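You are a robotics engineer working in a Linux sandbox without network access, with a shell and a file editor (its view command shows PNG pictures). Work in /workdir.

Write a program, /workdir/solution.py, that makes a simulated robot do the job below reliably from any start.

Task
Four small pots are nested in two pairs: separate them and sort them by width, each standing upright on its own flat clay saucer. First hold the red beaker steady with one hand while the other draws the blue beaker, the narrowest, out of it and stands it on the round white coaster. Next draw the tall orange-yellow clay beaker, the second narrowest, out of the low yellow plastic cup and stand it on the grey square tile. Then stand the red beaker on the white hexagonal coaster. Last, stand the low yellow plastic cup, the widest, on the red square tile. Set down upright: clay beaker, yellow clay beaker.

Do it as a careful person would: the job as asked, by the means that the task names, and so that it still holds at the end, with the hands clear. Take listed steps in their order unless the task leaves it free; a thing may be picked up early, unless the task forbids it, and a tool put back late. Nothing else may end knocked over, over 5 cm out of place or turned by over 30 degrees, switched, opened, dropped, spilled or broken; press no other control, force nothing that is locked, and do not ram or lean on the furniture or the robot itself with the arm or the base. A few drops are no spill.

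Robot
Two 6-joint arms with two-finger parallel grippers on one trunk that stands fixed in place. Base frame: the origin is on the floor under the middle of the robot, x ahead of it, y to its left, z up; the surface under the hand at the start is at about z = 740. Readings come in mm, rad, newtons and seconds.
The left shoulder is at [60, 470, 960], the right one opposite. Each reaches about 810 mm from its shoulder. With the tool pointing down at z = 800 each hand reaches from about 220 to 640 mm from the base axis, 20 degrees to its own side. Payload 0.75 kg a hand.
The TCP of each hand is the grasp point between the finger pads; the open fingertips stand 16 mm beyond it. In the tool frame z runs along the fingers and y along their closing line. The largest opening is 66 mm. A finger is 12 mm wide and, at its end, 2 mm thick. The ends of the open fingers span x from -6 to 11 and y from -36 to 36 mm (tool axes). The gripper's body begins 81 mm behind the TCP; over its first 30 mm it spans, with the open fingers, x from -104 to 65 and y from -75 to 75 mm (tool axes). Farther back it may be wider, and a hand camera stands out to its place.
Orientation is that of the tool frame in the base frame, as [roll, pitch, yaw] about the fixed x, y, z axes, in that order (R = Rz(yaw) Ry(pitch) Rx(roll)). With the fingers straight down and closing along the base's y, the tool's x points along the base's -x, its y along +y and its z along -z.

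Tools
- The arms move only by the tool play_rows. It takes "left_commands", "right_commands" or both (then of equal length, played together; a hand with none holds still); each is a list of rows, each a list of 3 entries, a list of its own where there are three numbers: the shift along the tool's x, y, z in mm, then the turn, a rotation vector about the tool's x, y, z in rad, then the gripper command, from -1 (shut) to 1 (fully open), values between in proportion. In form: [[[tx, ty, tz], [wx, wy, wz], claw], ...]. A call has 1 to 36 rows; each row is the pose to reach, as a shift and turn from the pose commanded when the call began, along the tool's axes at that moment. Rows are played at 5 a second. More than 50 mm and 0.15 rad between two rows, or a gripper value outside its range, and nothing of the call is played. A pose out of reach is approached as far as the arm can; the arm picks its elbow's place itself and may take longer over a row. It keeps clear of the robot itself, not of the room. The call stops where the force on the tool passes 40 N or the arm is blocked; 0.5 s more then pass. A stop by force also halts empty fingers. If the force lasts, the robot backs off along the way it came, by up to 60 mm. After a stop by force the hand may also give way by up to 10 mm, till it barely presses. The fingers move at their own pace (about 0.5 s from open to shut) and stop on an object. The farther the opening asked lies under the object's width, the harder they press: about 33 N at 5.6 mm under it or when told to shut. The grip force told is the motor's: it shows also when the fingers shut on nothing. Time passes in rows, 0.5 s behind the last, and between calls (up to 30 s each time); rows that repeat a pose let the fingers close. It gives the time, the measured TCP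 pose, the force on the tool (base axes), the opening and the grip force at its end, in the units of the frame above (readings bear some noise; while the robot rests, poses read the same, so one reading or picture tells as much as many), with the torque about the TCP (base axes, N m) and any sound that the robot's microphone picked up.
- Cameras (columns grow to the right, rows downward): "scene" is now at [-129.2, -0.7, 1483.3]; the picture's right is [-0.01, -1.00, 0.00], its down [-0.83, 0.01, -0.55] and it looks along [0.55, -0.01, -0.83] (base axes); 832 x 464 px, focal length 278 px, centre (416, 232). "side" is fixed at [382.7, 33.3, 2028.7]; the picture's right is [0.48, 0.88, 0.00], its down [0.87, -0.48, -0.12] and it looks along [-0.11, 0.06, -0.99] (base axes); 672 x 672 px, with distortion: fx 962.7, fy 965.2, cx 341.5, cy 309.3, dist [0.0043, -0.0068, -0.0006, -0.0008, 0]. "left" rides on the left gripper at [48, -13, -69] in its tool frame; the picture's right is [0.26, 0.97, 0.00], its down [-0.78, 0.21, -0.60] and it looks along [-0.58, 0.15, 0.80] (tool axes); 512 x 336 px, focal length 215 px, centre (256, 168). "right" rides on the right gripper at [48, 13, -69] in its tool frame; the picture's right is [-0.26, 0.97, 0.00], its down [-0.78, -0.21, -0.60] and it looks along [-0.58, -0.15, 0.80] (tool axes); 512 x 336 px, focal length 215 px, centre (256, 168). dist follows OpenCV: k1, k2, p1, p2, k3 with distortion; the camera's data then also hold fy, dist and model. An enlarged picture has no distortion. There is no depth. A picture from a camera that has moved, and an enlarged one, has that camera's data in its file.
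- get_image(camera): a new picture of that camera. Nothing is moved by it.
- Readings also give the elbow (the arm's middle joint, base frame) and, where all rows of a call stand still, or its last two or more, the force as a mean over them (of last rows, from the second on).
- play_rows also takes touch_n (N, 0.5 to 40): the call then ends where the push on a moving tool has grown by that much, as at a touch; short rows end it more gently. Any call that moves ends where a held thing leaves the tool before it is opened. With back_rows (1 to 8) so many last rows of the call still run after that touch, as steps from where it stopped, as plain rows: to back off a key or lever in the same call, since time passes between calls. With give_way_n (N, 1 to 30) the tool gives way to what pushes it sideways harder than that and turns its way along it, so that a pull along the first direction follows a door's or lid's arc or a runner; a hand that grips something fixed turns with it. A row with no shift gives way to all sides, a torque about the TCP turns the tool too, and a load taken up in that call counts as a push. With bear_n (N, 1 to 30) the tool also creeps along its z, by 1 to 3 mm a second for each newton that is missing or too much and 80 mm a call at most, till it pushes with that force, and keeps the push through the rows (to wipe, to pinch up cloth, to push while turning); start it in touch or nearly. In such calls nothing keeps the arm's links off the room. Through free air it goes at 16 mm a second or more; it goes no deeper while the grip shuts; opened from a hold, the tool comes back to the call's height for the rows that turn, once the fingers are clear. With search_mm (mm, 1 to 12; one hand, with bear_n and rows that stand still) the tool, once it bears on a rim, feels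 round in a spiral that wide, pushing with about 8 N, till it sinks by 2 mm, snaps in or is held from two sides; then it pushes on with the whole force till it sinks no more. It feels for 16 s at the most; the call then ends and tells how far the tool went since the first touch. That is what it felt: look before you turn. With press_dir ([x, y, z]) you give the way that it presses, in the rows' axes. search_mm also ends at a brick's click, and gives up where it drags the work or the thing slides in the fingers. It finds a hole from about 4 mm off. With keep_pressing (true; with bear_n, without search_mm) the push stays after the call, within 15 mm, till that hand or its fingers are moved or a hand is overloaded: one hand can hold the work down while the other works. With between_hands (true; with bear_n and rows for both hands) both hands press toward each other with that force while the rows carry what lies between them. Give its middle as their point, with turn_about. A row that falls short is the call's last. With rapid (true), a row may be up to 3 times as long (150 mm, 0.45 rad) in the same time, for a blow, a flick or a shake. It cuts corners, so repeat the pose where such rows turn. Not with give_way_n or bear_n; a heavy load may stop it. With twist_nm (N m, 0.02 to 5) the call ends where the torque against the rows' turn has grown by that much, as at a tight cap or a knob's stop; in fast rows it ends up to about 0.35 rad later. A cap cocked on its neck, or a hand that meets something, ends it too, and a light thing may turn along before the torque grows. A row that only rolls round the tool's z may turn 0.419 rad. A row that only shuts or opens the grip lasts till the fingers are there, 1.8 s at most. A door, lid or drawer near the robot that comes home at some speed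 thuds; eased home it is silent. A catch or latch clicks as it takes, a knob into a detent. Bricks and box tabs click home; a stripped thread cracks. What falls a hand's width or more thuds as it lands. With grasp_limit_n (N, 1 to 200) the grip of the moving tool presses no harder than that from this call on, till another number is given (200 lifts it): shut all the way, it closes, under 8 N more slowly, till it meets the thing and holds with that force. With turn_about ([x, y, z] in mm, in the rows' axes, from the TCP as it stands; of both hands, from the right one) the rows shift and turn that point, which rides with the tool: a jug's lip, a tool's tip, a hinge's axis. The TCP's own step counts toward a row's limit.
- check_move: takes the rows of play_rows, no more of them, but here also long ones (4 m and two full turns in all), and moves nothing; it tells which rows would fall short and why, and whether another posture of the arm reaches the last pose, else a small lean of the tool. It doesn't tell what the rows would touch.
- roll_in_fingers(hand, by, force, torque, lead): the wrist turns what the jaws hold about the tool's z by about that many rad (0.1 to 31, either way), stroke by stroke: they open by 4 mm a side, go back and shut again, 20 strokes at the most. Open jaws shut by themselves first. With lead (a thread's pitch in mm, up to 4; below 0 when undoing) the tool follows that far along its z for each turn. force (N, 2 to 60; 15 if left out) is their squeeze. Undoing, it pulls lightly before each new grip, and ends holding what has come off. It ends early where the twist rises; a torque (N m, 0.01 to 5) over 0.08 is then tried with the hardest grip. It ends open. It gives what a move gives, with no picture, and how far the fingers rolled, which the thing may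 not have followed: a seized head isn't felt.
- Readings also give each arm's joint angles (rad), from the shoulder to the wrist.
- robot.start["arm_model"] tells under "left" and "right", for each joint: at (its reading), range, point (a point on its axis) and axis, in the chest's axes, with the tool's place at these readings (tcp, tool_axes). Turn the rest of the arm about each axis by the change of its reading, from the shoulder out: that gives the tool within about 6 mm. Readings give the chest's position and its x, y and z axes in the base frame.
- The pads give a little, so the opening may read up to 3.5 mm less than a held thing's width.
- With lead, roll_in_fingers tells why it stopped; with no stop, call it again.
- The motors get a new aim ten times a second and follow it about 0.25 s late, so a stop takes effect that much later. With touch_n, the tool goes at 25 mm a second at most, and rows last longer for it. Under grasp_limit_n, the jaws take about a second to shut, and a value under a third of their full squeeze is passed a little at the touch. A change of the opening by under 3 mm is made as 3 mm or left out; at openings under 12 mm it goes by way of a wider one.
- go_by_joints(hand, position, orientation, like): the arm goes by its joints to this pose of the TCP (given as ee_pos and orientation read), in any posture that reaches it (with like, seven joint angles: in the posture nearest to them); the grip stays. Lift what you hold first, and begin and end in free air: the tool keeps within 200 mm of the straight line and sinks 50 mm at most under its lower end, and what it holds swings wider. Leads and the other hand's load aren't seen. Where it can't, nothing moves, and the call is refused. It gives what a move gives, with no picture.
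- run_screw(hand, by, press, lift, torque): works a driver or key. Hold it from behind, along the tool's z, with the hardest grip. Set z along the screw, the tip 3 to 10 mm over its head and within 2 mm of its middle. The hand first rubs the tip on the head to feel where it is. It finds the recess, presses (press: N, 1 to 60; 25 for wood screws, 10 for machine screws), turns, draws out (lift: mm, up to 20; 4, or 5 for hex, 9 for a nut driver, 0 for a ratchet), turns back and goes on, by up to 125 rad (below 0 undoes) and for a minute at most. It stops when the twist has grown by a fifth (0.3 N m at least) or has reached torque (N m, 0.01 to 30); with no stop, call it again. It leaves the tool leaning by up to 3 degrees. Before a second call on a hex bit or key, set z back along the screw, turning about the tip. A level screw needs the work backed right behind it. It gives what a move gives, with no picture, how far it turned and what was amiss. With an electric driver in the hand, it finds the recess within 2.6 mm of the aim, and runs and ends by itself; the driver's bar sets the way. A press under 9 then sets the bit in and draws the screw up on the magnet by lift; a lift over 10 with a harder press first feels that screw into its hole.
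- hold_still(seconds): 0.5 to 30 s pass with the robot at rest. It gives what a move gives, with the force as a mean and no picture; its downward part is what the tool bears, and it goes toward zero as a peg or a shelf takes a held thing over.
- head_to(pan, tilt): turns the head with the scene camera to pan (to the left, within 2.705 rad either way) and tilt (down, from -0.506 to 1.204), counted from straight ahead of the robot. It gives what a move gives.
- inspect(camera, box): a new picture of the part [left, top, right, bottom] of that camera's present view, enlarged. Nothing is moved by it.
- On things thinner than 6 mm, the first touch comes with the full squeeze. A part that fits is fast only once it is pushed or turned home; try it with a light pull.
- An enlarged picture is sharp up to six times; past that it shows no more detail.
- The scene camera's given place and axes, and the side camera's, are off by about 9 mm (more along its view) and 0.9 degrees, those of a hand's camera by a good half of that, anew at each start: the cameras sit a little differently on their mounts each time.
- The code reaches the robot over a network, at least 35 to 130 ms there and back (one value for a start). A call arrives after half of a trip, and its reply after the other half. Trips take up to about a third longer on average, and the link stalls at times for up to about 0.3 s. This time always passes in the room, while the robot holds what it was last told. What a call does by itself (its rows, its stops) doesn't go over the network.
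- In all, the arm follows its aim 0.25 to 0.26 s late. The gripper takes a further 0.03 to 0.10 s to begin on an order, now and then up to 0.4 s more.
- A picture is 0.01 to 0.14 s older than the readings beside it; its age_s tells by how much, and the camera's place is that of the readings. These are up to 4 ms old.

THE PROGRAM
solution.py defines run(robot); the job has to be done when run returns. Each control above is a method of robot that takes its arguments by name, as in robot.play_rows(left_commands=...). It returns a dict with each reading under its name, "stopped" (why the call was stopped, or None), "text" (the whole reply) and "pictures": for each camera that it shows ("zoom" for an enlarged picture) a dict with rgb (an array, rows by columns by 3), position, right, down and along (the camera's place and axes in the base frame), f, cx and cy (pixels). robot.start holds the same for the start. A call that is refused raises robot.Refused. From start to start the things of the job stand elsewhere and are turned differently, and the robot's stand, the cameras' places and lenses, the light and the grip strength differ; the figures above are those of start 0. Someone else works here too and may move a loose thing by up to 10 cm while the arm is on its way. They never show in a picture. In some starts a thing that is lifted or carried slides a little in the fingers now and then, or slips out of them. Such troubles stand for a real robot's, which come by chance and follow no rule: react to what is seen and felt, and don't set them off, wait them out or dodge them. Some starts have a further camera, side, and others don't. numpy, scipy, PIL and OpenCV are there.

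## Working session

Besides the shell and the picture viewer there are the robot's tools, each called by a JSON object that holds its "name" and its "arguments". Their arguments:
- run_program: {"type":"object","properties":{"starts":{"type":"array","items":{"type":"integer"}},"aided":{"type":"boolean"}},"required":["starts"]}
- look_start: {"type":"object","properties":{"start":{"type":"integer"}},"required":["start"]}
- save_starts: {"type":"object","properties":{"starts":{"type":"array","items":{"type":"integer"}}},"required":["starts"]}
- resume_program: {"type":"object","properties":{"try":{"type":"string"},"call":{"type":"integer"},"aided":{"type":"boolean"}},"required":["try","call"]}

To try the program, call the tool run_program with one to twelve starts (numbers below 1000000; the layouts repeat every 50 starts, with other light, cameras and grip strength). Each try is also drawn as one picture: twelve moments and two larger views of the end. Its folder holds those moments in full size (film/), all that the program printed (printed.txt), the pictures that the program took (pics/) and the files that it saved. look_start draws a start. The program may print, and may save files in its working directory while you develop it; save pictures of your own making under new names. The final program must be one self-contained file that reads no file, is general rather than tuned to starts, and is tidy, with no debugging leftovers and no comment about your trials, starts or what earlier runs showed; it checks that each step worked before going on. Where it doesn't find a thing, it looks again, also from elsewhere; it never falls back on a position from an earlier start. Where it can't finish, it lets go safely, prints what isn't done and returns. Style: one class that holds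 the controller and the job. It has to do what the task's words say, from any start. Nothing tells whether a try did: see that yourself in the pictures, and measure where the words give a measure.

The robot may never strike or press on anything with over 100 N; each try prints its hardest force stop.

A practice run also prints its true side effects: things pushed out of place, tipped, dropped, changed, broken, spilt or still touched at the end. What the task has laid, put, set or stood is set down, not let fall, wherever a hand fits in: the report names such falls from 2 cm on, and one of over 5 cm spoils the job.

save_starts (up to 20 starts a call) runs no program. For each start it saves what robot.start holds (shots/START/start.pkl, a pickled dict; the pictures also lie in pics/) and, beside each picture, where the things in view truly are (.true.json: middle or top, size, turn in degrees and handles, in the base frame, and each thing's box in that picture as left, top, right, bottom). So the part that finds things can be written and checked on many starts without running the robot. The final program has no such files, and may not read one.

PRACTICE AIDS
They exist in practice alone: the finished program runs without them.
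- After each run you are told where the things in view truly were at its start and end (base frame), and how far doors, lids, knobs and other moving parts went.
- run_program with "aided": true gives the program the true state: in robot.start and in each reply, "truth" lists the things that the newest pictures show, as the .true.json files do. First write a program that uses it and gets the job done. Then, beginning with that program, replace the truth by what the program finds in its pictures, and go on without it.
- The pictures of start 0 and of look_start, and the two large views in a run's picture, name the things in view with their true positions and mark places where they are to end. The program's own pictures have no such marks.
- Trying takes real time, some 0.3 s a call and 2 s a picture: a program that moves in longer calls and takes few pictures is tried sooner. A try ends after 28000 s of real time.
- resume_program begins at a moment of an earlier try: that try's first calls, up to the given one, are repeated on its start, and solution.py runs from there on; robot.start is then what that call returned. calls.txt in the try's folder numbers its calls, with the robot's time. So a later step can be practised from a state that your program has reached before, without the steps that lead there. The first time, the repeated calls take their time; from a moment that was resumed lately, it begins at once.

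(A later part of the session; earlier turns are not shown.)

```bash
cd /workdir && ls && wc -l sorter.py && cat sorter.py
```

```text
fit.py
geo.py
kin.py
mont.py
pics
reg.py
regs.pkl
runs
scenecal.pkl
shots
solution.py
sorter.py
start0
t1.py
t2.py
t3.py
t4.py
t5.py
t6.py
t7.py
t8.py
tl.py
v
704 sorter.py
"""Take two nested pairs of pots apart and stand each pot on its own saucer.

The scene camera gives a top view of the bench. Matching the wood grain in the hand
cameras' pictures against it tells where the hands really are, which calibrates both arms
and all three cameras. Pots and saucers are located by fitting their outlines.
Lengths are in mm, angles in rad, and a pose is a 4 x 4 matrix.
"""
from itertools import product
from types import SimpleNamespace as Record

import cv2
import numpy as np
from scipy.ndimage import gaussian_filter1d
from scipy.spatial.transform import Rotation

BENCH = 740.0
SAUCER_HEIGHT = 7.0
AREA = np.array([[170, -430], [690, 530]])      # x, y corners of the part of the bench that is mapped
WOOD = np.array([0.17, -0.28])                  # log(red / green), log(blue / green) of the bench
UP = np.array([0.0, 0.0, 1.0])

# profile: (radius, height) pairs; grip: height of the grasp above the foot; floor: thickness of the bottom
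POTS = {
    "blue": Record(label="blue beaker", saucer="round", outer="red", grip=57, floor=6,
                   profile=[(20, 0), (21.5, 3), (22.3, 68), (21, 71)]),
    "orange": Record(label="orange-yellow clay beaker", saucer="grey", outer="yellow", grip=47, floor=6,
                     profile=[(23, 0), (24.3, 3), (25.4, 59), (24, 62)]),
    "red": Record(label="red beaker", saucer="hexagon", outer=None, grip=37, floor=6,
                  profile=[(25, 0), (26.8, 3), (28.1, 50), (26.8, 53)]),
    "yellow": Record(label="yellow plastic cup", saucer="tile", outer=None, grip=22, floor=4,
                     profile=[(28.3, 0), (30.7, 32.5)]),
}
# profile: the edge that shows best, as (radius of the corners, height) pairs
SAUCERS = {
    "round": Record(label="round white coaster", corners=48, profile=[(37.5, 5.8)]),
    "grey": Record(label="grey square tile", corners=4, profile=[(47.8, 5.8)]),
    "hexagon": Record(label="white hexagonal coaster", corners=6, profile=[(37.8, 5.8)]),
    "tile": Record(label="red square tile", corners=4, profile=[(40.5, 0), (40.5, 5.8)]),
}
THINGS = {**POTS, **SAUCERS}

SIDE = {"left": -1, "right": 1}                 # the arms are mirror images of each other
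JOINTS = [0, 1, 3, 4, 5, 6]                     # the readings that belong to real joints
OPEN = 66.0
PAD = np.array([3.0, 0.0, 7.0])                 # middle of the finger pads, in the tool frame
TRAVEL_HEIGHT = BENCH + 160
SAG = np.radians([0.0, -0.4, 0.08, 0.3, -0.06, -0.1])        # mean lag of each joint behind its command
FRICTION = np.radians([0.2, 0.97, 0.52, 0.34, 0.32, 0.28])   # further lag along its last motion
PLAY = np.radians([0.08, 0.1, 0.12, 0.35, 0.4, 0.25])        # spread of what the readings miss
# x, y, z, radius of balls that cover the gripper, in the tool frame
GRIPPER = np.array(
    [[3, side * y, z, r] for side in (-1, 1) for y, z, r in ((35, 11, 5), (39, -8, 9), (45, -32, 14), (48, -60, 20))]
    + [[x, y, -99, 21] for x in (-16, 16) for y in (-56, -19, 19, 56)]
    + [[54, -12, -76, 14], [54, 12, -76, 14], [-90, 0, -116, 28], [-50, 0, -125, 25], [0, 0, -150, 38], [0, 0, -200, 45]],
    float)

# Parts of the calibration vector.
SCENE = slice(0, 6)
OFFSET = {"left": slice(6, 12), "right": slice(12, 18)}
SLACK = {"left": slice(18, 24), "right": slice(24, 30)}
MOUNT = {"left": slice(30, 36), "right": slice(36, 42)}


class Trouble(Exception):
    """A step did not work out."""


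# ---------------------------------------------------------------- geometry

def make_pose(position, rotation=np.eye(3)):
    pose = np.eye(4)
    pose[:3, :3], pose[:3, 3] = rotation, position
    return pose


def turn(vector):
    return cv2.Rodrigues(np.asarray(vector, float))[0]


def about_y(angle):
    return turn([0, angle, 0])


def about_z(angle):
    return turn([0, 0, angle])


def turn_between(first, second):
    """Rotation vector, in base axes, from one pose to another."""
    return Rotation.from_matrix(second[:3, :3] @ first[:3, :3].T).as_rotvec()


def small_pose(step):
    return make_pose(step[:3], turn(step[3:]))


def shifted(pose, shift):
    return make_pose(pose[:3, 3] + shift, pose[:3, :3])


def place(pose, points):
    return np.asarray(points, float) @ pose[:3, :3].T + pose[:3, 3]


def blend(first, second, share):
    return make_pose(first[:3, 3] + share * (second[:3, 3] - first[:3, 3]),
                     turn(share * turn_between(first, second)) @ first[:3, :3])


def pointing(point, heading, tilt):
    """Tool pose with the pads at a point and the fingers leaning from straight down toward a heading."""
    rotation = about_z(heading) @ about_y(np.pi - tilt)
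    return make_pose(point - rotation @ PAD, rotation)


def surface(name):
    """Points whose hull is the shape of a thing, counted from the middle of its foot."""
    angles = np.linspace(0, 2 * np.pi, getattr(THINGS[name], "corners", 48), endpoint=False)
    return np.array([[r * np.cos(a), r * np.sin(a), z] for r, z in THINGS[name].profile for a in angles])


def radius(name):
    return max(r for r, _ in THINGS[name].profile)


def height(name):
    return THINGS[name].profile[-1][1]


def distance_to_pot(name, pose, points):
    local = place(np.linalg.inv(pose), points)
    out = np.hypot(local[..., 0], local[..., 1]) - radius(name)
    over = np.abs(local[..., 2] - height(name) / 2) - height(name) / 2
    return np.hypot(np.maximum(out, 0), np.maximum(over, 0)) + np.minimum(np.maximum(out, over), 0)


def robust_fit(residuals, start, mean, covariance, scale):
    """Gauss-Newton with a Gaussian prior; residuals far over `scale` count little. Gives value and covariance."""
    prior = np.linalg.inv(covariance)
    steps = np.diag(np.sqrt(np.diag(covariance)) * 1e-3)
    value = start.copy()
    for _ in range(4):
        errors = residuals(value)
        slopes = np.array([(residuals(value + step) - errors) / step.sum() for step in steps])
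        weighted = slopes / (1 + (errors / scale) ** 2)
        information = prior + weighted @ slopes.T
        value -= np.linalg.solve(information, weighted @ errors + prior @ (value - mean))
    return value, np.linalg.inv(information)


# ---------------------------------------------------------------- pictures

def make_view(picture, pose=None):
    if pose is None:
        axes = np.column_stack([picture["right"], picture["down"], picture["along"]])
        pose = make_pose(picture["position"], Rotation.from_matrix(axes).as_matrix())
    return Record(rgb=picture["rgb"], pose=pose, f=float(picture["f"]),
                  centre=np.array([picture["cx"], picture["cy"]]) - 0.5,
                  covered=np.zeros(picture["rgb"].shape[:2], bool))


def seen_from(view, pose):
    return Record(**{**vars(view), "pose": pose})


def depth(view, points):
    return np.maximum((points - view.pose[:3, 3]) @ view.pose[:3, 2], 1.0)


def project(view, points):
    local = (points - view.pose[:3, 3]) @ view.pose[:3, :3]
    return view.centre + view.f * local[..., :2] / np.maximum(local[..., 2:], 1.0)


def on_level(view, pixels, z):
    """Where the rays of some pixels meet the level z."""
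    rays = (pixels - view.centre) / view.f @ view.pose[:3, :2].T + view.pose[:3, 2]
    return view.pose[:3, 3] + rays * (z - view.pose[2, 3]) / rays[..., 2:]


def sample(image, pixels, outside=0):
    pixels = np.atleast_3d(pixels).astype(np.float32) if pixels.ndim == 3 else pixels[None].astype(np.float32)
    return cv2.remap(image.astype(np.float32), pixels[..., 0], pixels[..., 1], cv2.INTER_LINEAR,
                     borderValue=outside)


def pixel_grid(shape):
    return np.dstack(np.meshgrid(np.arange(shape[1], dtype=float), np.arange(shape[0], dtype=float)))


def disc(size):
    return cv2.getStructuringElement(cv2.MORPH_ELLIPSE, (size, size))


def morph(mask, operation, size):
    return cv2.morphologyEx(mask.astype(np.uint8), operation, disc(size)) > 0


def top_view(views):
    """Join views taken from one point into one that looks straight down, at a pixel per mm of bench."""
    eye = views[0].pose[:3, 3]
    rows, columns = AREA[1] - AREA[0]
    top = Record(pose=make_pose(eye, [[0, 1, 0], [1, 0, 0], [0, 0, -1]]), f=eye[2] - BENCH,
                 centre=(eye[:2] - AREA[0])[::-1])
    ground = on_level(top, pixel_grid((rows, columns)), BENCH)
    total, weight = np.zeros((rows, columns, 3), np.float32), np.zeros((rows, columns), np.float32)
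    for view in views:
        pixels = project(view, ground)
        share = sample(cv2.distanceTransform(np.pad(~view.covered, 1).astype(np.uint8), cv2.DIST_L2, 3)[1:-1, 1:-1],
                       pixels)
        share = np.clip(share - 1, 0, 30) * (depth(view, ground) > 10)
        total += sample(view.rgb, pixels) * share[..., None]
        weight += share
    top.rgb, top.covered = total / np.maximum(weight, 1e-6)[..., None], weight == 0
    return top


def log_tones(rgb):
    smooth = cv2.GaussianBlur(rgb.astype(np.float32), (0, 0), 0.7) + 8
    return np.log(np.dstack([smooth[..., 0] / smooth[..., 1], smooth[..., 2] / smooth[..., 1], smooth.mean(2)]))


def wood_tone(tones, colour):
    """Median tones of the pixels that have about the given colour and are not dark."""
    near = (np.abs(tones[..., :2] - colour) < [0.11, 0.2]).all(-1) & (tones[..., 2] > 4.1)
    return np.median(tones[near], 0) if near.sum() > 500 else np.array([*colour, 4.8])


def read_colours(view, colour):
    """Add to a view: for each thing a signal that falls across its outline, the bare wood, and what is hidden."""
    tones = log_tones(view.rgb)
    red, blue, light = np.moveaxis(tones - [*colour, wood_tone(tones, colour)[2]], 2, 0).astype(np.float32)
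    warm = (red + 0.1 * blue - 0.03) / 0.16
    signal = {"blue": (blue - red) / 1.1, "red": (red + 0.3 * blue) / 0.55,
              "orange": np.minimum(-blue / 0.6, 0.5 + warm), "yellow": np.minimum(-blue / 0.8, 0.5 - warm)}
    signal = {name: np.clip(value, 0, 1) for name, value in signal.items()}
    view.paint = {name: value > 0.7 for name, value in signal.items()}
    painted = np.any(list(view.paint.values()), 0)
    white = (light + 1.5 * blue) / 0.6
    view.signal = {**signal, "tile": signal["red"], "round": white, "hexagon": white, "grey": light / 0.25}
    view.paint["tile"] = view.paint["red"]
    view.paint["round"] = view.paint["hexagon"] = (white > 0.35) & (blue > 0.08) & ~painted
    view.paint["grey"] = (np.abs(light) < 0.45) & (np.abs(blue - 0.07) < 0.11) & (red < 0.03)
    robot = (((light < -0.45) & (blue > 0.12)) | (light < -1.0)) & ~painted
    view.hidden = morph(morph(robot, cv2.MORPH_OPEN, 7) | view.covered, cv2.MORPH_DILATE, 5)
    wood = (np.abs(red) < 0.11) & (np.abs(blue) < 0.2) & (light > -0.75) & (light < 0.6)
    view.wood = morph(morph(wood, cv2.MORPH_CLOSE, 3) & ~view.hidden, cv2.MORPH_ERODE, 7)
    view.light = light
    return view


def grain(light, mask):
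    """The fine pattern of the masked pixels, at even contrast."""
    mask = mask.astype(np.float32)

    def mean(image, sigma):
        return cv2.GaussianBlur(image * mask, (0, 0), sigma) / (cv2.GaussianBlur(mask, (0, 0), sigma) + 1e-4)

    detail = mean(light, 1.0) - mean(light, 5.0)
    return detail * mask / np.sqrt(mean(detail ** 2, 12.0) + 2e-5)


def match_patches(pattern, mask, reference, half, reach):
    """Pixels of patches in a pattern, and where each fits the reference best, to a fraction of a pixel."""
    pairs = []
    for row, column in product(*(range(half, size - half, half) for size in mask.shape)):
        window = np.s_[row - half:row + half, column - half:column + half]
        if not mask[row, column] or mask[window].mean() < 0.7:
            continue
        top, left = max(row - half - reach, 0), max(column - half - reach, 0)
        scores = cv2.matchTemplate(reference[top:row + half + reach, left:column + half + reach], pattern[window],
                                   cv2.TM_CCORR) / ((pattern[window] ** 2).sum() + 1e-6)
        i, j = np.unravel_index(scores.argmax(), scores.shape)
        if scores[i, j] > 0.3 and 0 < i < scores.shape[0] - 1 and 0 < j < scores.shape[1] - 1:
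            peak = [(a - c) / (2 * (a - 2 * b + c) - 1e-9) for a, b, c in (scores[i, j - 1:j + 2], scores[i - 1:i + 2, j])]
            pairs.append([column, row, left + half + j + peak[0], top + half + i + peak[1]])
    pairs = np.array(pairs, float).reshape(-1, 4)
    return pairs[:, :2].copy(), pairs[:, 2:].copy()


def outline(view, points, count):
    """Evenly spaced points round the outline of a convex body, and their outward normals in the picture."""
    pixels = project(view, points)
    first = cv2.convexHull(pixels.astype(np.float32), returnPoints=False)[:, 0]
    second = np.roll(first, -1)
    edges = pixels[second] - pixels[first]
    lengths = np.linalg.norm(edges, axis=1) + 1e-9
    ends = np.cumsum(lengths)
    marks = (np.arange(count) + 0.5) * ends[-1] / count
    index = np.searchsorted(ends, marks)
    back = ((ends[index] - marks) / lengths[index])[:, None]
    normals = (edges / lengths[:, None])[index][:, ::-1] * [1, -1]
    return points[first[index]] * back + points[second[index]] * (1 - back), normals


def find_edges(signal, pixels, normals, scale, reach):
    """Where along each normal the signal falls most steeply (in mm, at `scale` pixels per mm), and by how much."""
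    offsets = np.arange(-reach - 2, reach + 2.01, 0.25)
    profiles = sample(signal, pixels[:, None] + (normals * scale[:, None])[:, None] * offsets[:, None])
    falls = -gaussian_filter1d(profiles, 3, axis=1, order=1)[:, 8:-8] * 10
    best = (falls * np.exp(-0.5 * (offsets[8:-8] / (1.2 * reach)) ** 2)).argmax(1)
    return offsets[8:-8][best], falls[np.arange(len(best)), best]


def finger_outline(side, width):
    """Corners of a finger's end as the hand camera sees it, from its back over the tip to its pad."""
    corners = np.array([[12.1, 10.1, -4.16], [8.55, 0.16, 15.84], [-1.9, 0.16, 15.84], [-12.05, 2.81, -14.16]])
    return (corners + [0, width / 2, 0]) * [1, side, 1]


class PotSorter:
    """Holds the robot, what is known of the bench, and the job."""

    def __init__(self, robot):
        self.robot = robot
        self.readings = robot.start
        self.arms = {hand: self.read_arm(hand) for hand in SIDE}
        spread = np.r_[10, 10, 14, [0.012] * 3, np.radians([0.8, 0.7, 0.7, 2.5, 2.5, 2.5] * 2), PLAY, PLAY,
                       ([5.0] * 3 + [0.005] * 3) * 2]
        self.calibration, self.covariance = np.zeros(len(spread)), np.diag(spread ** 2)
        self.wood = {camera: WOOD for camera in ("scene", *SIDE)}
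        self.scene = None       # the scene camera's whole view, with its pose as read
        self.map = None         # top view of the bench that the hand pictures are matched against
        self.poses = {}         # pose of the foot of each thing that has been found
< truncated lines 351-483 >
...    (near, right), (far, left) = AREA
        spots = product(near + (far - near) * np.array([0.26, 0.66]), right + (left - right) * np.array([0.27, 0.73]))
        view = top_view([self.zoom([x, y, BENCH], 1350) for x, y in spots])
        self.wood["scene"] = wood_tone(log_tones(view.rgb), self.wood["scene"])[:2]
        return read_colours(view, self.wood["scene"])

    def camera(self, hand, calibration=None):
        calibration = self.calibration if calibration is None else calibration
        return self.tool(hand, calibration) @ self.arms[hand].camera @ small_pose(calibration[MOUNT[hand]])

    def hand_view(self, hand):
        """A hand camera's picture, placed by the wood grain in it where enough of that shows."""
        view = make_view(self.robot.get_image(camera=hand)["pictures"][hand], self.camera(hand))
        for side in (-1, 1):
            corners = project(view, place(self.tool(hand), finger_outline(side, self.readings[hand + "_width"])))
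            corners[[0, 3]] += 12 * (corners[[0, 3]] - corners[[1, 2]])
            view.covered |= cv2.fillPoly(np.zeros(view.covered.shape, np.uint8), [corners.astype(np.int32)], 1) > 0
        read_colours(view, self.wood[hand])
        view.matched = self.match_grain(hand, view)
        return seen_from(view, self.camera(hand))

    def match_grain(self, hand, view):
        """Improve the calibration so that the bench in a hand picture lies on the map. Tells whether it did."""
        def map_points(pixels, calibration):
            correction = self.scene.pose @ small_pose(calibration[SCENE]) @ np.linalg.inv(self.scene.pose)
            return on_level(seen_from(self.map, correction @ self.map.pose), pixels, BENCH)

        def residuals(calibration):
            gap = on_level(seen_from(view, self.camera(hand, calibration)), pixels, BENCH) - map_points(found, calibration)
            return (gap[:, :2] / noise).ravel()

        estimate, grid = self.calibration, pixel_grid(self.map.wood.shape)
        rough = np.trace(self.covariance[OFFSET[hand], OFFSET[hand]]) > np.radians(2) ** 2
        for half, reach, scale in [(20, 45, 4.0)] * rough + [(16, 10, 2.0), (14, 3, 1.0)]:
            placed, ground = seen_from(view, self.camera(hand, estimate)), map_points(grid, estimate)
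            distance = np.linalg.norm(ground - placed.pose[:3, 3], axis=2)
            blur = depth(placed, ground) * distance / (view.f * (placed.pose[2, 3] - BENCH))
            source = project(placed, ground)
            mask = (sample(view.wood, source) > 0.9) & (depth(placed, ground) > 10) & (blur < 3.5)
            patches, found = match_patches(grain(sample(view.light, source), mask), mask, self.map.grain, half, reach)
            if len(patches) < 12:
                return False
            if reach > 3:
                agree = cv2.estimateAffine2D(patches, found, ransacReprojThreshold=scale + 1, maxIters=3000)[1][:, 0] > 0
                patches, found = patches[agree], found[agree]
            columns, rows = patches.astype(int).T
            pixels, noise = source[rows, columns], np.outer(distance[rows, columns] / 200 + 0.3, [0.5, 1.0])
            estimate, covariance = robust_fit(residuals, estimate, self.calibration, self.covariance, scale)
        close = (np.abs(residuals(estimate)).reshape(-1, 2) < 1.2).all(1)
        if close.sum() < 12 or close.mean() < 0.6:
            return False
        self.calibration, self.covariance = estimate, covariance
        return True

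    def match_fingers(self, hand, views):
        """Find how a hand camera sits on its mount from the outline of the open fingers. Tells whether it did."""
        def mounted(calibration):
            return seen_from(views[0], self.arms[hand].camera @ small_pose(calibration[MOUNT[hand]]))

        def residuals(calibration):
            return ((project(mounted(calibration), points) - edges) * normals).sum(1)[strong] / 1.5

        points, along = [], []
        for side in (-1, 1):
            corners = finger_outline(side, OPEN)
            for first, second, count in zip(corners, corners[1:], (14, 6, 16)):
                points += [first + share * (second - first) for share in np.linspace(0.2, 0.8, count)]
                along += [side * (second - first) / 100] * count
        points, along = np.array(points), np.array(along)
        light = np.mean([view.rgb.mean(2) for view in views], 0)
        dark = -light / np.percentile(light, 80)
        estimate, view = self.calibration.copy(), mounted(self.calibration)
        normals = (project(view, points + along) - project(view, points))[:, ::-1] * [-1, 1]
        normals /= np.linalg.norm(normals, axis=1)[:, None]
        shifts = np.array(list(product(np.arange(-15, 15.1, 1.5), repeat=3)))
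        tried = project(view, points - shifts[:, None] @ view.pose[:3, :3].T)
        contrast = np.minimum(sample(dark, tried - 4 * normals) - sample(dark, tried + 4 * normals), 0.3)
        estimate[MOUNT[hand]][:3] += shifts[contrast.sum(1).argmax()]
        for reach in (3.0, 2.0, 1.0):
            pixels = project(mounted(estimate), points)
            offsets, falls = find_edges(dark, pixels, normals, np.full(len(points), 2.0), reach)
            edges, strong = pixels + 2 * offsets[:, None] * normals, falls > 0.12
            estimate, covariance = robust_fit(residuals, estimate, self.calibration, self.covariance, reach)
        if (np.abs(residuals(estimate)) < 0.7).sum() < 0.7 * len(points):
            return False
        self.calibration, self.covariance = estimate, covariance
        return True

    def calibrate(self):
        """Map the bench, then let each hand look at it from several postures."""
        for hand in SIDE:
            self.park(hand)
        self.readings = self.robot.head_to(pan=0.08, tilt=0.95)
        self.scene = make_view(self.robot.get_image(camera="scene")["pictures"]["scene"])
        self.map = self.bench_view()
        self.map.grain = grain(self.map.light, self.map.wood)
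        postures = [(340, 200, 0.0, 0.0), (380, 150, 1.4, 0.3), (340, 80, 0.9, 0.6), (400, 130, -0.4, -0.1),
                    (330, 140, 0.5, 0.0), (420, 220, 1.2, 0.2), (300, 100, 0.2, 0.3)]
        for hand, side in SIDE.items():
            views = []
            for x, aside, heading, tilt in postures:
                self.travel(hand, pointing(np.array([x, 40 - side * aside, TRAVEL_HEIGHT]), side * heading, tilt))
                views.append(self.hand_view(hand))
                if len(views) == 1:
                    self.wood[hand] = wood_tone(log_tones(views[0].rgb), WOOD)[:2]
                if sum(view.matched for view in views) >= 4 and self.match_fingers(hand, views):
                    break
            else:
                raise Trouble(f"the {hand} hand could not be calibrated")
            self.park(hand)

    # ------------------------------------------------------------ finding things

    def visible(self, name, view, points, normals):
        """Which points of a thing's outline a view shows."""
        pixels, scale = project(view, points), view.f / depth(view, points)
        probes = pixels[:, None] + (normals * scale[:, None])[:, None] * np.array([[-2.5], [0], [2.5]])
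        clear = (sample(view.hidden, probes, 1) < 0.5).all(1)
        toward = view.pose[:3, 3] - points
        toward /= np.linalg.norm(toward, axis=1)[:, None]
        rays = points[:, None] + toward[:, None] * np.arange(0, 150, 1.5)[:, None]
        rays = np.where(((rays - view.pose[:3, 3]) * toward[:, None]).sum(2)[..., None] < 0, rays, view.pose[:3, 3])
        for other in POTS.keys() & self.poses.keys() - {name}:
            clear &= distance_to_pot(other, self.poses[other], rays).min(1) > 1.5
        return clear

    def fit(self, name, pose, views, spread, reach=10.0):
        """Fit a thing's outline in some views, from a pose that is uncertain by `spread` (shifts, then turns).

        Gives the pose, how many outlines' worth of it the views show, and which share of that lies on edges.
        """
        def moved(step):
            return make_pose(pose[:3, 3] + step[:3], turn(step[3:]) @ pose[:3, :3])

        def residuals(step):
            return np.concatenate([((project(view, place(moved(step), local)) - edges) * weights).sum(1)
                                   for view, local, edges, weights in matches])

        step, count, shape = np.zeros(6), 96, surface(name)
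        for reach in (reach, reach * 0.6, 3.0, 2.0, 2.0):
            matches, shown = [], 0
            for view in views:
                points, normals = outline(view, place(moved(step), shape), count)
                clear = self.visible(name, view, points, normals)
                if not clear.any():
                    continue
                points, normals = points[clear], normals[clear]
                pixels, scale = project(view, points), view.f / depth(view, points)
                offsets, falls = find_edges(view.signal[name], pixels, normals, scale, reach)
                inside = sample(view.paint[name], pixels + ((offsets - 2.5) * scale)[:, None] * normals)[0] > 0.3
                good = (falls > 0.25) & (inside | (name == "grey"))
                matches.append((view, place(np.linalg.inv(moved(step)), points[good]),
                                (pixels + (offsets * scale)[:, None] * normals)[good], (normals / scale[:, None])[good] / 1.5))
                shown += clear.sum()
            if sum(len(match[1]) for match in matches) < 6:
                return Record(pose=pose, shown=shown / count, support=0.0)
            step = robust_fit(residuals, step, np.zeros(6), np.diag(np.maximum(spread, 1e-5) ** 2), reach / 3)[0]
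        return Record(pose=moved(step), shown=shown / count, support=(np.abs(residuals(step)) < 1.0).sum() / shown)

    def fit_resting(self, name, pose, views, reach=10.0):
        """Fit a thing that can only have slid or turned on what it rests on."""
        spins = name in SAUCERS or pose[2, 2] < 0.5
        return self.fit(name, pose, views, np.array([12, 12, 0, 0, 0, 0.2 * spins]), reach)

    def best_spots(self, name, pose, view, box, count):
        """Slide a thing's outline over a box (left, top, right, bottom) of a top view; the best poses and scores."""
        points, normals = outline(view, place(pose, surface(name)), 48)
        anchor, margin = project(view, pose[:3, 3]), 150
        signal = np.pad(np.where(view.hidden, np.nan, view.signal[name]), margin, constant_values=np.nan)
        left, top = np.maximum(box[:2], 0).astype(int) + margin
        right, bottom = np.minimum(box[2:], view.hidden.shape[::-1]).astype(int) + margin
        scores = 0
        for offset, normal in zip(project(view, points) - anchor, normals):
            inner, outer = (signal[top + j:bottom + j:2, left + i:right + i:2] for i, j in
                            np.clip(offset + [-2.5 * normal, 2.5 * normal], -margin, margin).round().astype(int))
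            scores = scores + np.nan_to_num(np.clip(inner - outer, -0.3, 0.6))
        scores, spots = np.array(scores, np.float32), []
        for _ in range(count * (scores.size > 0)):
            row, column = np.unravel_index(scores.argmax(), scores.shape)
            pixel = np.array([left + 2 * column, top + 2 * row], float) - margin
            spots.append((scores[row, column], make_pose(on_level(view, pixel, pose[2, 3]), pose[:3, :3])))
            scores[max(row - 10, 0):row + 10, max(column - 10, 0):column + 10] = -np.inf
        return spots

    def guesses(self, name, view):
        """Likely poses of a thing in a top view."""
        spots = []
        if name in SAUCERS:
            for angle in np.arange(0, 2 * np.pi / SAUCERS[name].corners, 0.14):
                pose = make_pose([*AREA.mean(0), BENCH], about_z(angle))
                spots += self.best_spots(name, pose, view, np.r_[0, 0, view.hidden.shape[::-1]], 3)
        else:
            _, _, stats, middles = cv2.connectedComponentsWithStats(
                morph(view.paint[name], cv2.MORPH_OPEN, 3).astype(np.uint8))
            for middle in middles[1:][stats[1:, cv2.CC_STAT_AREA] > 120]:
                pose = make_pose(on_level(view, middle, BENCH + height(name) / 2) * [1, 1, 0] + BENCH * UP)
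                anchor = project(view, pose[:3, 3])
                spots += self.best_spots(name, pose, view, np.r_[anchor - 70, anchor + 70], 2)
        return [pose for _, pose in sorted(spots, key=lambda spot: -spot[0])[:8]]

    def rest_height(self, name, position):
        """The height of what a pot would stand on at a position."""
        for other, pose in self.poses.items():
            if other == POTS[name].outer and self.apart(position, pose) < 9 and pose[2, 2] > 0.5:
                return pose[2, 3] + POTS[other].floor
        on_saucer = any(self.apart(position, self.poses[saucer]) < 30 for saucer in SAUCERS if saucer in self.poses)
        return BENCH + SAUCER_HEIGHT * on_saucer

    @staticmethod
    def apart(position, pose):
        return np.linalg.norm(position[:2] - pose[:2, 3])

    def filled(self, name, pose, view):
        """The share of the visible inside of a thing's outline that has its colour."""
        points = outline(view, place(pose, surface(name)), 32)[0]
        points = np.vstack([points.mean(0) + share * (points - points.mean(0)) for share in (0.3, 0.55, 0.8)])
        clear = self.visible(name, view, points, np.zeros((len(points), 2)))
        return sample(view.paint[name], project(view, points))[0][clear].mean() if clear.sum() > 5 else 1.0

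    def search(self, name, view):
        """The pose of a thing anywhere in a top view, or None."""
        best, top_score = None, 0.0
        for pose in self.guesses(name, view):
            result = self.fit_resting(name, pose, [view], 5.0)
            score = result.support * min(result.shown / 0.6, 1) * self.filled(name, result.pose, view)
            if result.support > 0.55 and result.shown > 0.3 and score > max(top_score, 0.35):
                best, top_score = result.pose, score
        return best

    def survey(self, view):
        """Look for everything anew in a top view; gives the names of what isn't there."""
        self.poses = {}
        for names in (THINGS, [name for name in THINGS if name not in self.poses]):
            for name in names:
                pose = self.poses.get(name) if name in self.poses else self.search(name, view)
                if pose is not None:
                    self.poses[name] = pose
        for name in [*reversed(POTS), *SAUCERS] * 2:
            if name in self.poses:
                pose = self.poses[name].copy()
                if name in POTS:
                    pose[:3, 3] = on_level(view, project(view, pose[:3, 3]), self.rest_height(name, pose[:3, 3]))
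                self.poses[name] = self.fit_resting(name, pose, [view], 5.0).pose
        return [name for name in THINGS if name not in self.poses]


def run(robot):
    PotSorter(robot).calibrate()
```

```bash
cd /workdir && cat t8.py && cat solution.py && cat tl.py mont.py
```

```text
import pickle,time,sys; from mont import *; from sorter import *
from fit import NAME,truthd
NM={'red':'red clay beaker','blue':'blue clay beaker','orange':'yellow clay beaker','yellow':'yellow slip cup','round':'round clay coaster','hexagon':'hexagonal clay coaster','grey':'damp clay tile','tile':'red clay ornament'}
np.set_printoptions(suppress=True,linewidth=200)
D=pickle.load(open('scenecal.pkl','rb'))
for s in (0,1,5,7):
    L=pickle.load(open(f'runs/004_start{s}/log.pkl','rb')); T={}
    for t,r,_ in L[:12]: T.update(truthd(r))
    rb=Record(start=L[0][1]); P=PotSorter(rb)
    print(s,max(np.abs(P.forward(h,P.joints(h))[0][:3,3]-rb.start[h+'_ee_pos']).max() for h in SIDE).round(2),np.abs(P.inverse('left',P.tool('left'))-P.joints('left')).max().round(5))
    P.scene=make_view([r for t,r,_ in L if t=='scene'][0]['pictures']['scene'])
    Z=[make_view(r['pictures']['zoom']) for t,r,_ in L if t=='map']
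    v=top_view(Z); P.wood['scene']=wood_tone(log_tones(v.rgb),WOOD)[:2]; P.map=read_colours(v,P.wood['scene']); P.map.grain=grain(v.light,v.wood)
    HV={}
    for h in SIDE:
        E=[(r,st) for t,r,st in L if t==h]; V=[]; t0=time.time()
        for k in (0,11,15,19,1,4,6,8,10,12,13,16):
            r,st=E[k]; P.readings=st; P.loosen(h,1.); rb.get_image=lambda camera:r; before=P.tool(h)
            V.append(P.hand_view(h))
            if k==0: P.wood[h]=wood_tone(log_tones(V[0].rgb),WOOD)[:2]
            if len(V)==4: print('  fingers',P.match_fingers(h,V),(P.arms[h].camera[:3,:3]@P.calibration[MOUNT[h]][:3]).round(1),[v.matched for v in V],end=' ')
            elif len(V)>4: print(int(V[-1].matched),np.linalg.norm(P.tool(h)[:3,3]-before[:3,3]).round(1),end=' | ')
        print(round(time.time()-t0,1)); HV[h]=V
    print('  scene',(P.scene.pose[:3,:3]@P.calibration[:3]).round(1),np.degrees(P.scene.pose[:3,:3]@P.calibration[3:6]).round(2),'true',D[s][:3].round(1),np.degrees(D[s][3:]).round(2))
    v=read_colours(top_view([seen_from(z,z.pose@small_pose(P.calibration[SCENE])) for z in Z]),P.wood['scene'])
    t0=time.time(); print('  missing',P.survey(v),round(time.time()-t0,1))
    for n,p in P.poses.items():
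        f=P.fit_resting(n,p,[v]); hs=[P.fit_resting(n,p,[w]) for h in SIDE for w in HV[h]]; hs=[x for x in hs if x.shown>.4]
        print('   ',n,(p[:3,3]-[*T[NM[n]]['centre'][:2],T[NM[n]]['foot_top_z'][0]]).round(1),round(f.shown,2),round(f.support,2),round(P.filled(n,p,v),2),'hand',len(hs),np.percentile([x.support for x in hs],[0,50]).round(2) if hs else '',np.percentile([P.apart(x.pose[:3,3],p) for x in hs],[50,100]).round(1) if hs else '')
import numpy as np, pickle
from scipy.spatial.transform import Rotation as Rot
def proj(p,X):
    d=np.array(X,float)-p['position']; z=d@p['along']
    return np.array([p['cx']+p['f']*(d@p['right'])/z,p['cy']+p['f']*(d@p['down'])/z])
D=Rot.from_euler('xyz',[np.pi,0,np.pi])
def ori(az,tilt,roll=0): return Rot.from_euler('z',az,degrees=True)*Rot.from_euler('y',-tilt,degrees=True)*Rot.from_euler('x',roll,degrees=True)*D
def run(robot):
    LOG=[('start',robot.start,robot.start)]
    last=[robot.start]
    def rec(tag,r):
        if 'left_ee_pos' in r: last[0]=r
        LOG.append((tag,r,{k:v for k,v in last[0].items() if k not in('pictures','truth')})); 
        return r
    def pose(h): return np.array(last[0][h+'_ee_pos']),Rot.from_euler('xyz',last[0][h+'_orientation'])
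    def move(h,P,R,g=1):
        p,r=pose(h); d=r.inv().apply(np.array(P)-p); w=(r.inv()*R).as_rotvec()
        n=int(max(np.linalg.norm(d)/35,np.linalg.norm(w)/0.13))+1
        rows=[[list(d*k/n),list(w*k/n),g] for k in range(1,n+1)]
        o=rec('move',robot.play_rows(**{h+'_commands':rows}))
        p,r=pose(h); print(h,'err',np.round(p-P,1),np.round(np.degrees((r*R.inv()).as_rotvec()),2),o['stopped'],o['clock'],o[h+'_joint angles'])
        return o
    move('left',[280,450,1020],D); move('right',[280,-450,1020],D)
    o=rec('head',robot.head_to(pan=0.08,tilt=0.95))
    o=rec('scene',robot.get_image(camera='scene'))
    sc=o['pictures']['scene']
    for x in (340,540):
      for y in (-270,50,370):
        u=proj(sc,[x,y,740]); w=sc['f']*0.25; 
        rec('map',robot.inspect(camera='scene',box=[int(u[0]-w),int(u[1]-w*464/832),int(u[0]+w),int(u[1]+w*464/832)])); 
    for h,s in (('left',1),('right',-1)):
        Y=lambda y: 50+s*y
        for P,az,t in [([330,Y(250),920],0,0),([330,Y(100),920],0,0),([330,Y(100),870],0,0),([330,Y(100),920],0,0),([330,Y(-30),900],0,0),([330,Y(100),920],0,0),([450,Y(100),900],0,0),([450,Y(250),900],0,0),([300,Y(250),900],0,0),
                       ([330,Y(100),900],-45,0),([330,Y(100),900],-90,0),([330,Y(100),900],-90,20),([330,Y(100),900],-90,40),([330,Y(100),900],-90,55),([330,Y(-50),900],-90,55),([330,Y(100),900],-50,30),([330,Y(100),900],0,30),([330,Y(100),900],0,-25),([330,Y(100),920],0,0),([330,Y(100),900],45,0),([330,Y(100),900],70,-30),([330,Y(100),920],0,0)]:
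            move(h,P,ori(s*az,t))
            rec(h,robot.get_image(camera=h))
        for g in (0.5,0,-0.5,-1):
            move(h,P,D,g); rec(h+'_f',robot.get_image(camera=h))
        move(h,[280,450*s,1020],D)
    pickle.dump(LOG,open('log.pkl','wb'))
import json,glob,pickle,sys
import numpy as np
def truth(s):
    T={}
    for f in glob.glob(f'shots/{s}/pics/*.true.json'):
        for t in json.load(open(f))['things']: T.setdefault(t['name'],t)
    return T
def start(s): return pickle.load(open(f'shots/{s}/start.pkl','rb'))
import cv2, numpy as np
def montage(ims, cols, w=None):
    if w: ims=[cv2.resize(i,(w,int(i.shape[0]*w/i.shape[1])),interpolation=cv2.INTER_AREA if w<i.shape[1] else cv2.INTER_CUBIC) for i in ims]
    H=max(i.shape[0] for i in ims); W=max(i.shape[1] for i in ims)
    rows=(len(ims)+cols-1)//cols
    o=np.zeros((rows*H,cols*W,3),np.uint8)
    for k,i in enumerate(ims):
        r,c=divmod(k,cols); o[r*H:r*H+i.shape[0],c*W:c*W+i.shape[1]]=i
    return o
def save(name,rgb): cv2.imwrite(name,rgb[...,::-1])
```

```bash
cd /workdir && sed -n 305,450p sorter.py
```

```text
def finger_outline(side, width):
    """Corners of a finger's end as the hand camera sees it, from its back over the tip to its pad."""
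    corners = np.array([[12.1, 10.1, -4.16], [8.55, 0.16, 15.84], [-1.9, 0.16, 15.84], [-12.05, 2.81, -14.16]])
    return (corners + [0, width / 2, 0]) * [1, side, 1]


class PotSorter:
    """Holds the robot, what is known of the bench, and the job."""

    def __init__(self, robot):
        self.robot = robot
        self.readings = robot.start
        self.arms = {hand: self.read_arm(hand) for hand in SIDE}
        spread = np.r_[10, 10, 14, [0.012] * 3, np.radians([0.8, 0.7, 0.7, 2.5, 2.5, 2.5] * 2), PLAY, PLAY,
                       ([5.0] * 3 + [0.005] * 3) * 2]
        self.calibration, self.covariance = np.zeros(len(spread)), np.diag(spread ** 2)
        self.wood = {camera: WOOD for camera in ("scene", *SIDE)}
        self.scene = None       # the scene camera's whole view, with its pose as read
        self.map = None         # top view of the bench that the hand pictures are matched against
        self.poses = {}         # pose of the foot of each thing that has been found

    # ------------------------------------------------------------ the arms

    def read_arm(self, hand):
        model = self.readings["arm_model"][hand]
        points = np.array(model["point"]) + self.readings["chest position"]
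        upper = points[3] - points[1]
        lean = np.arctan2(upper[:2] @ np.cross(model["axis"][1], UP)[:2], upper[2]) - model["at"][1]
        side = SIDE[hand]
        axes = Rotation.from_matrix([[-0.256 * side, -0.776, -0.577], [0.967, -0.205 * side, -0.153 * side],
                                     [0, -0.597, 0.802]]).as_matrix()
        return Record(shoulder=points[1], upper=np.linalg.norm(upper), lean=lean,
                      forearm=np.linalg.norm(points[5] - points[3]),
                      hand=np.linalg.norm(np.subtract(model["tcp"], model["point"][5])),
                      limits=np.array(model["range"])[JOINTS], camera=make_pose([47.8, 12.7 * side, -69.5], axes),
                      lag=np.zeros(6), opening=OPEN, load=None, grip=None)

    def joints(self, hand):
        return np.array(self.readings[hand + "_joint angles"])[JOINTS]

    def bias(self, hand, calibration=None):
        """What has to be added to the joint readings to get the true angles."""
        calibration = self.calibration if calibration is None else calibration
        return calibration[OFFSET[hand]] + calibration[SLACK[hand]]

    def forward(self, hand, q):
        """Tool pose and elbow position for joint angles."""
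        arm, side = self.arms[hand], SIDE[hand]
        waist = about_z(side * q[0])
        elbow = arm.shoulder + waist @ about_y(q[1] + arm.lean) @ UP * arm.upper
        forearm = waist @ about_y(q[1] + q[2])
        tool = forearm @ about_z(side * q[3]) @ about_y(q[4]) @ about_z(side * q[5])
        return make_pose(elbow + forearm[:, 2] * arm.forearm + tool[:, 2] * arm.hand, tool), elbow

    def inverse(self, hand, pose):
        """Joint angles, elbow up and wrist bent down, for a tool pose or the nearest one within reach."""
        arm, side = self.arms[hand], SIDE[hand]
        wrist = pose[:3, 3] - pose[:3, 2] * arm.hand - arm.shoulder
        cosine = (wrist @ wrist - arm.upper ** 2 - arm.forearm ** 2) / (2 * arm.upper * arm.forearm)
        bend = np.arccos(np.clip(cosine, -1, 1))
        upper = (np.arctan2(np.hypot(*wrist[:2]), wrist[2])
                 - np.arctan2(arm.forearm * np.sin(bend), arm.upper + arm.forearm * np.cos(bend)))
        heading = np.arctan2(wrist[1], wrist[0])
        rest = (about_z(heading) @ about_y(upper + bend)).T @ pose[:3, :3]
        return np.array([side * heading, upper - arm.lean, bend + arm.lean, side * np.arctan2(rest[1, 2], rest[0, 2]),
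                         np.arccos(np.clip(rest[2, 2], -1, 1)), side * np.arctan2(rest[2, 1], -rest[2, 0])])

    def tool(self, hand, calibration=None):
        """Where the tool truly is."""
        return self.forward(hand, self.joints(hand) + self.bias(hand, calibration))[0]

    def play(self, hand, targets, **options):
        """Run an arm through joint readings. The commands lead them by the lag that friction will cause."""
        arm, before = self.arms[hand], self.joints(hand)
        origin = np.linalg.inv(self.forward(hand, before + arm.lag)[0])
        rows, last, lag = [], before, arm.lag
        for q in targets:
            lag = np.clip(lag + 10 * (q - last), np.minimum(SAG - FRICTION, lag), np.maximum(SAG + FRICTION, lag))
            row = origin @ self.forward(hand, q + lag)[0]
            rows.append([row[:3, 3].tolist(), turn_between(np.eye(4), row).tolist(), 2 * arm.opening / OPEN - 1])
            last = q
        self.readings = self.robot.play_rows(**{hand + "_commands": rows}, **options)
        stopped = self.readings["stopped"]
        lag = SAG if stopped else lag + last - self.joints(hand)
        arm.lag = np.clip(lag, SAG - 1.2 * FRICTION, SAG + 1.2 * FRICTION)
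        self.loosen(hand, np.linalg.norm(self.joints(hand) - before))
        if stopped:
            raise Trouble(f"the {hand} arm was stopped: {stopped}")

    def loosen(self, hand, travel):
        """The farther an arm has moved, the less is known of the slack in its joints."""
        kept = np.ones(len(self.calibration))
        kept[SLACK[hand]] = np.exp(-travel / 0.8)
        self.calibration *= kept
        self.covariance *= np.outer(kept, kept)
        self.covariance[SLACK[hand], SLACK[hand]] += np.diag(PLAY ** 2 * (1 - kept[SLACK[hand]] ** 2))

    def move(self, hand, *poses, speed=150.0):
        """Go straight from pose to pose, easing in and out of each stretch."""
        path = [self.tool(hand)]
        for pose in poses:
            start = path[-1]
            seconds = max(np.linalg.norm(pose[:3, 3] - start[:3, 3]) / speed,
                          np.linalg.norm(turn_between(start, pose)) / 0.45)
            shares = np.linspace(0, 1, int(seconds * 5) + 3)[1:]
            path += [blend(start, pose, share - 0.04 * np.sin(2 * np.pi * share)) for share in shares]
        targets = [self.inverse(hand, pose) - self.bias(hand) for pose in path[1:]]
        for first in range(0, len(targets), 35):
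            self.play(hand, targets[first:first + 35] + targets[-1:] * (first + 35 >= len(targets)))

    def settle(self, hand, pose, tolerance=1.2):
        """Work off what friction has left of the way to a pose."""
        for _ in range(5):
            if np.linalg.norm(self.tool(hand)[:3, 3] - pose[:3, 3]) < tolerance:
                return
            self.play(hand, [self.inverse(hand, pose) - self.bias(hand)] * 2)

    def set_fingers(self, hand, opening, **options):
        arm = self.arms[hand]
        arm.opening = opening
        self.readings = self.robot.play_rows(
            **{hand + "_commands": [[[0, 0, 0], [0, 0, 0], 2 * opening / OPEN - 1]] * 5}, **options)

    def travel(self, hand, pose):
        """Go to a pose by way of a height at which nothing on the bench can be met."""
        start = self.tool(hand)
        raised = [shifted(end, UP * max(TRAVEL_HEIGHT - end[2, 3], 0)) for end in (start, pose)]
        self.move(hand, *raised, pose)

    def park(self, hand):
        """Put a hand aside, out of the scene camera's view of the bench."""
        pose = pointing(np.array([330, -430 * SIDE[hand], BENCH + 250]), 0.3 * SIDE[hand], 0.0)
        if np.linalg.norm(self.tool(hand)[:3, 3] - pose[:3, 3]) > 30:
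            self.travel(hand, pose)

    # ------------------------------------------------------------ the cameras

    def zoom(self, point, focal):
        """An enlarged scene picture round a point."""
        size = np.array(self.scene.rgb.shape[1::-1])
        half = size / 2 * self.scene.f / focal
        middle = np.clip(project(self.scene, np.asarray(point, float)), half, size - half)
        box = np.r_[middle - half, middle + half].round().astype(int).tolist()
        view = make_view(self.robot.inspect(camera="scene", box=box)["pictures"]["zoom"])
        return seen_from(view, view.pose @ small_pose(self.calibration[SCENE]))
```

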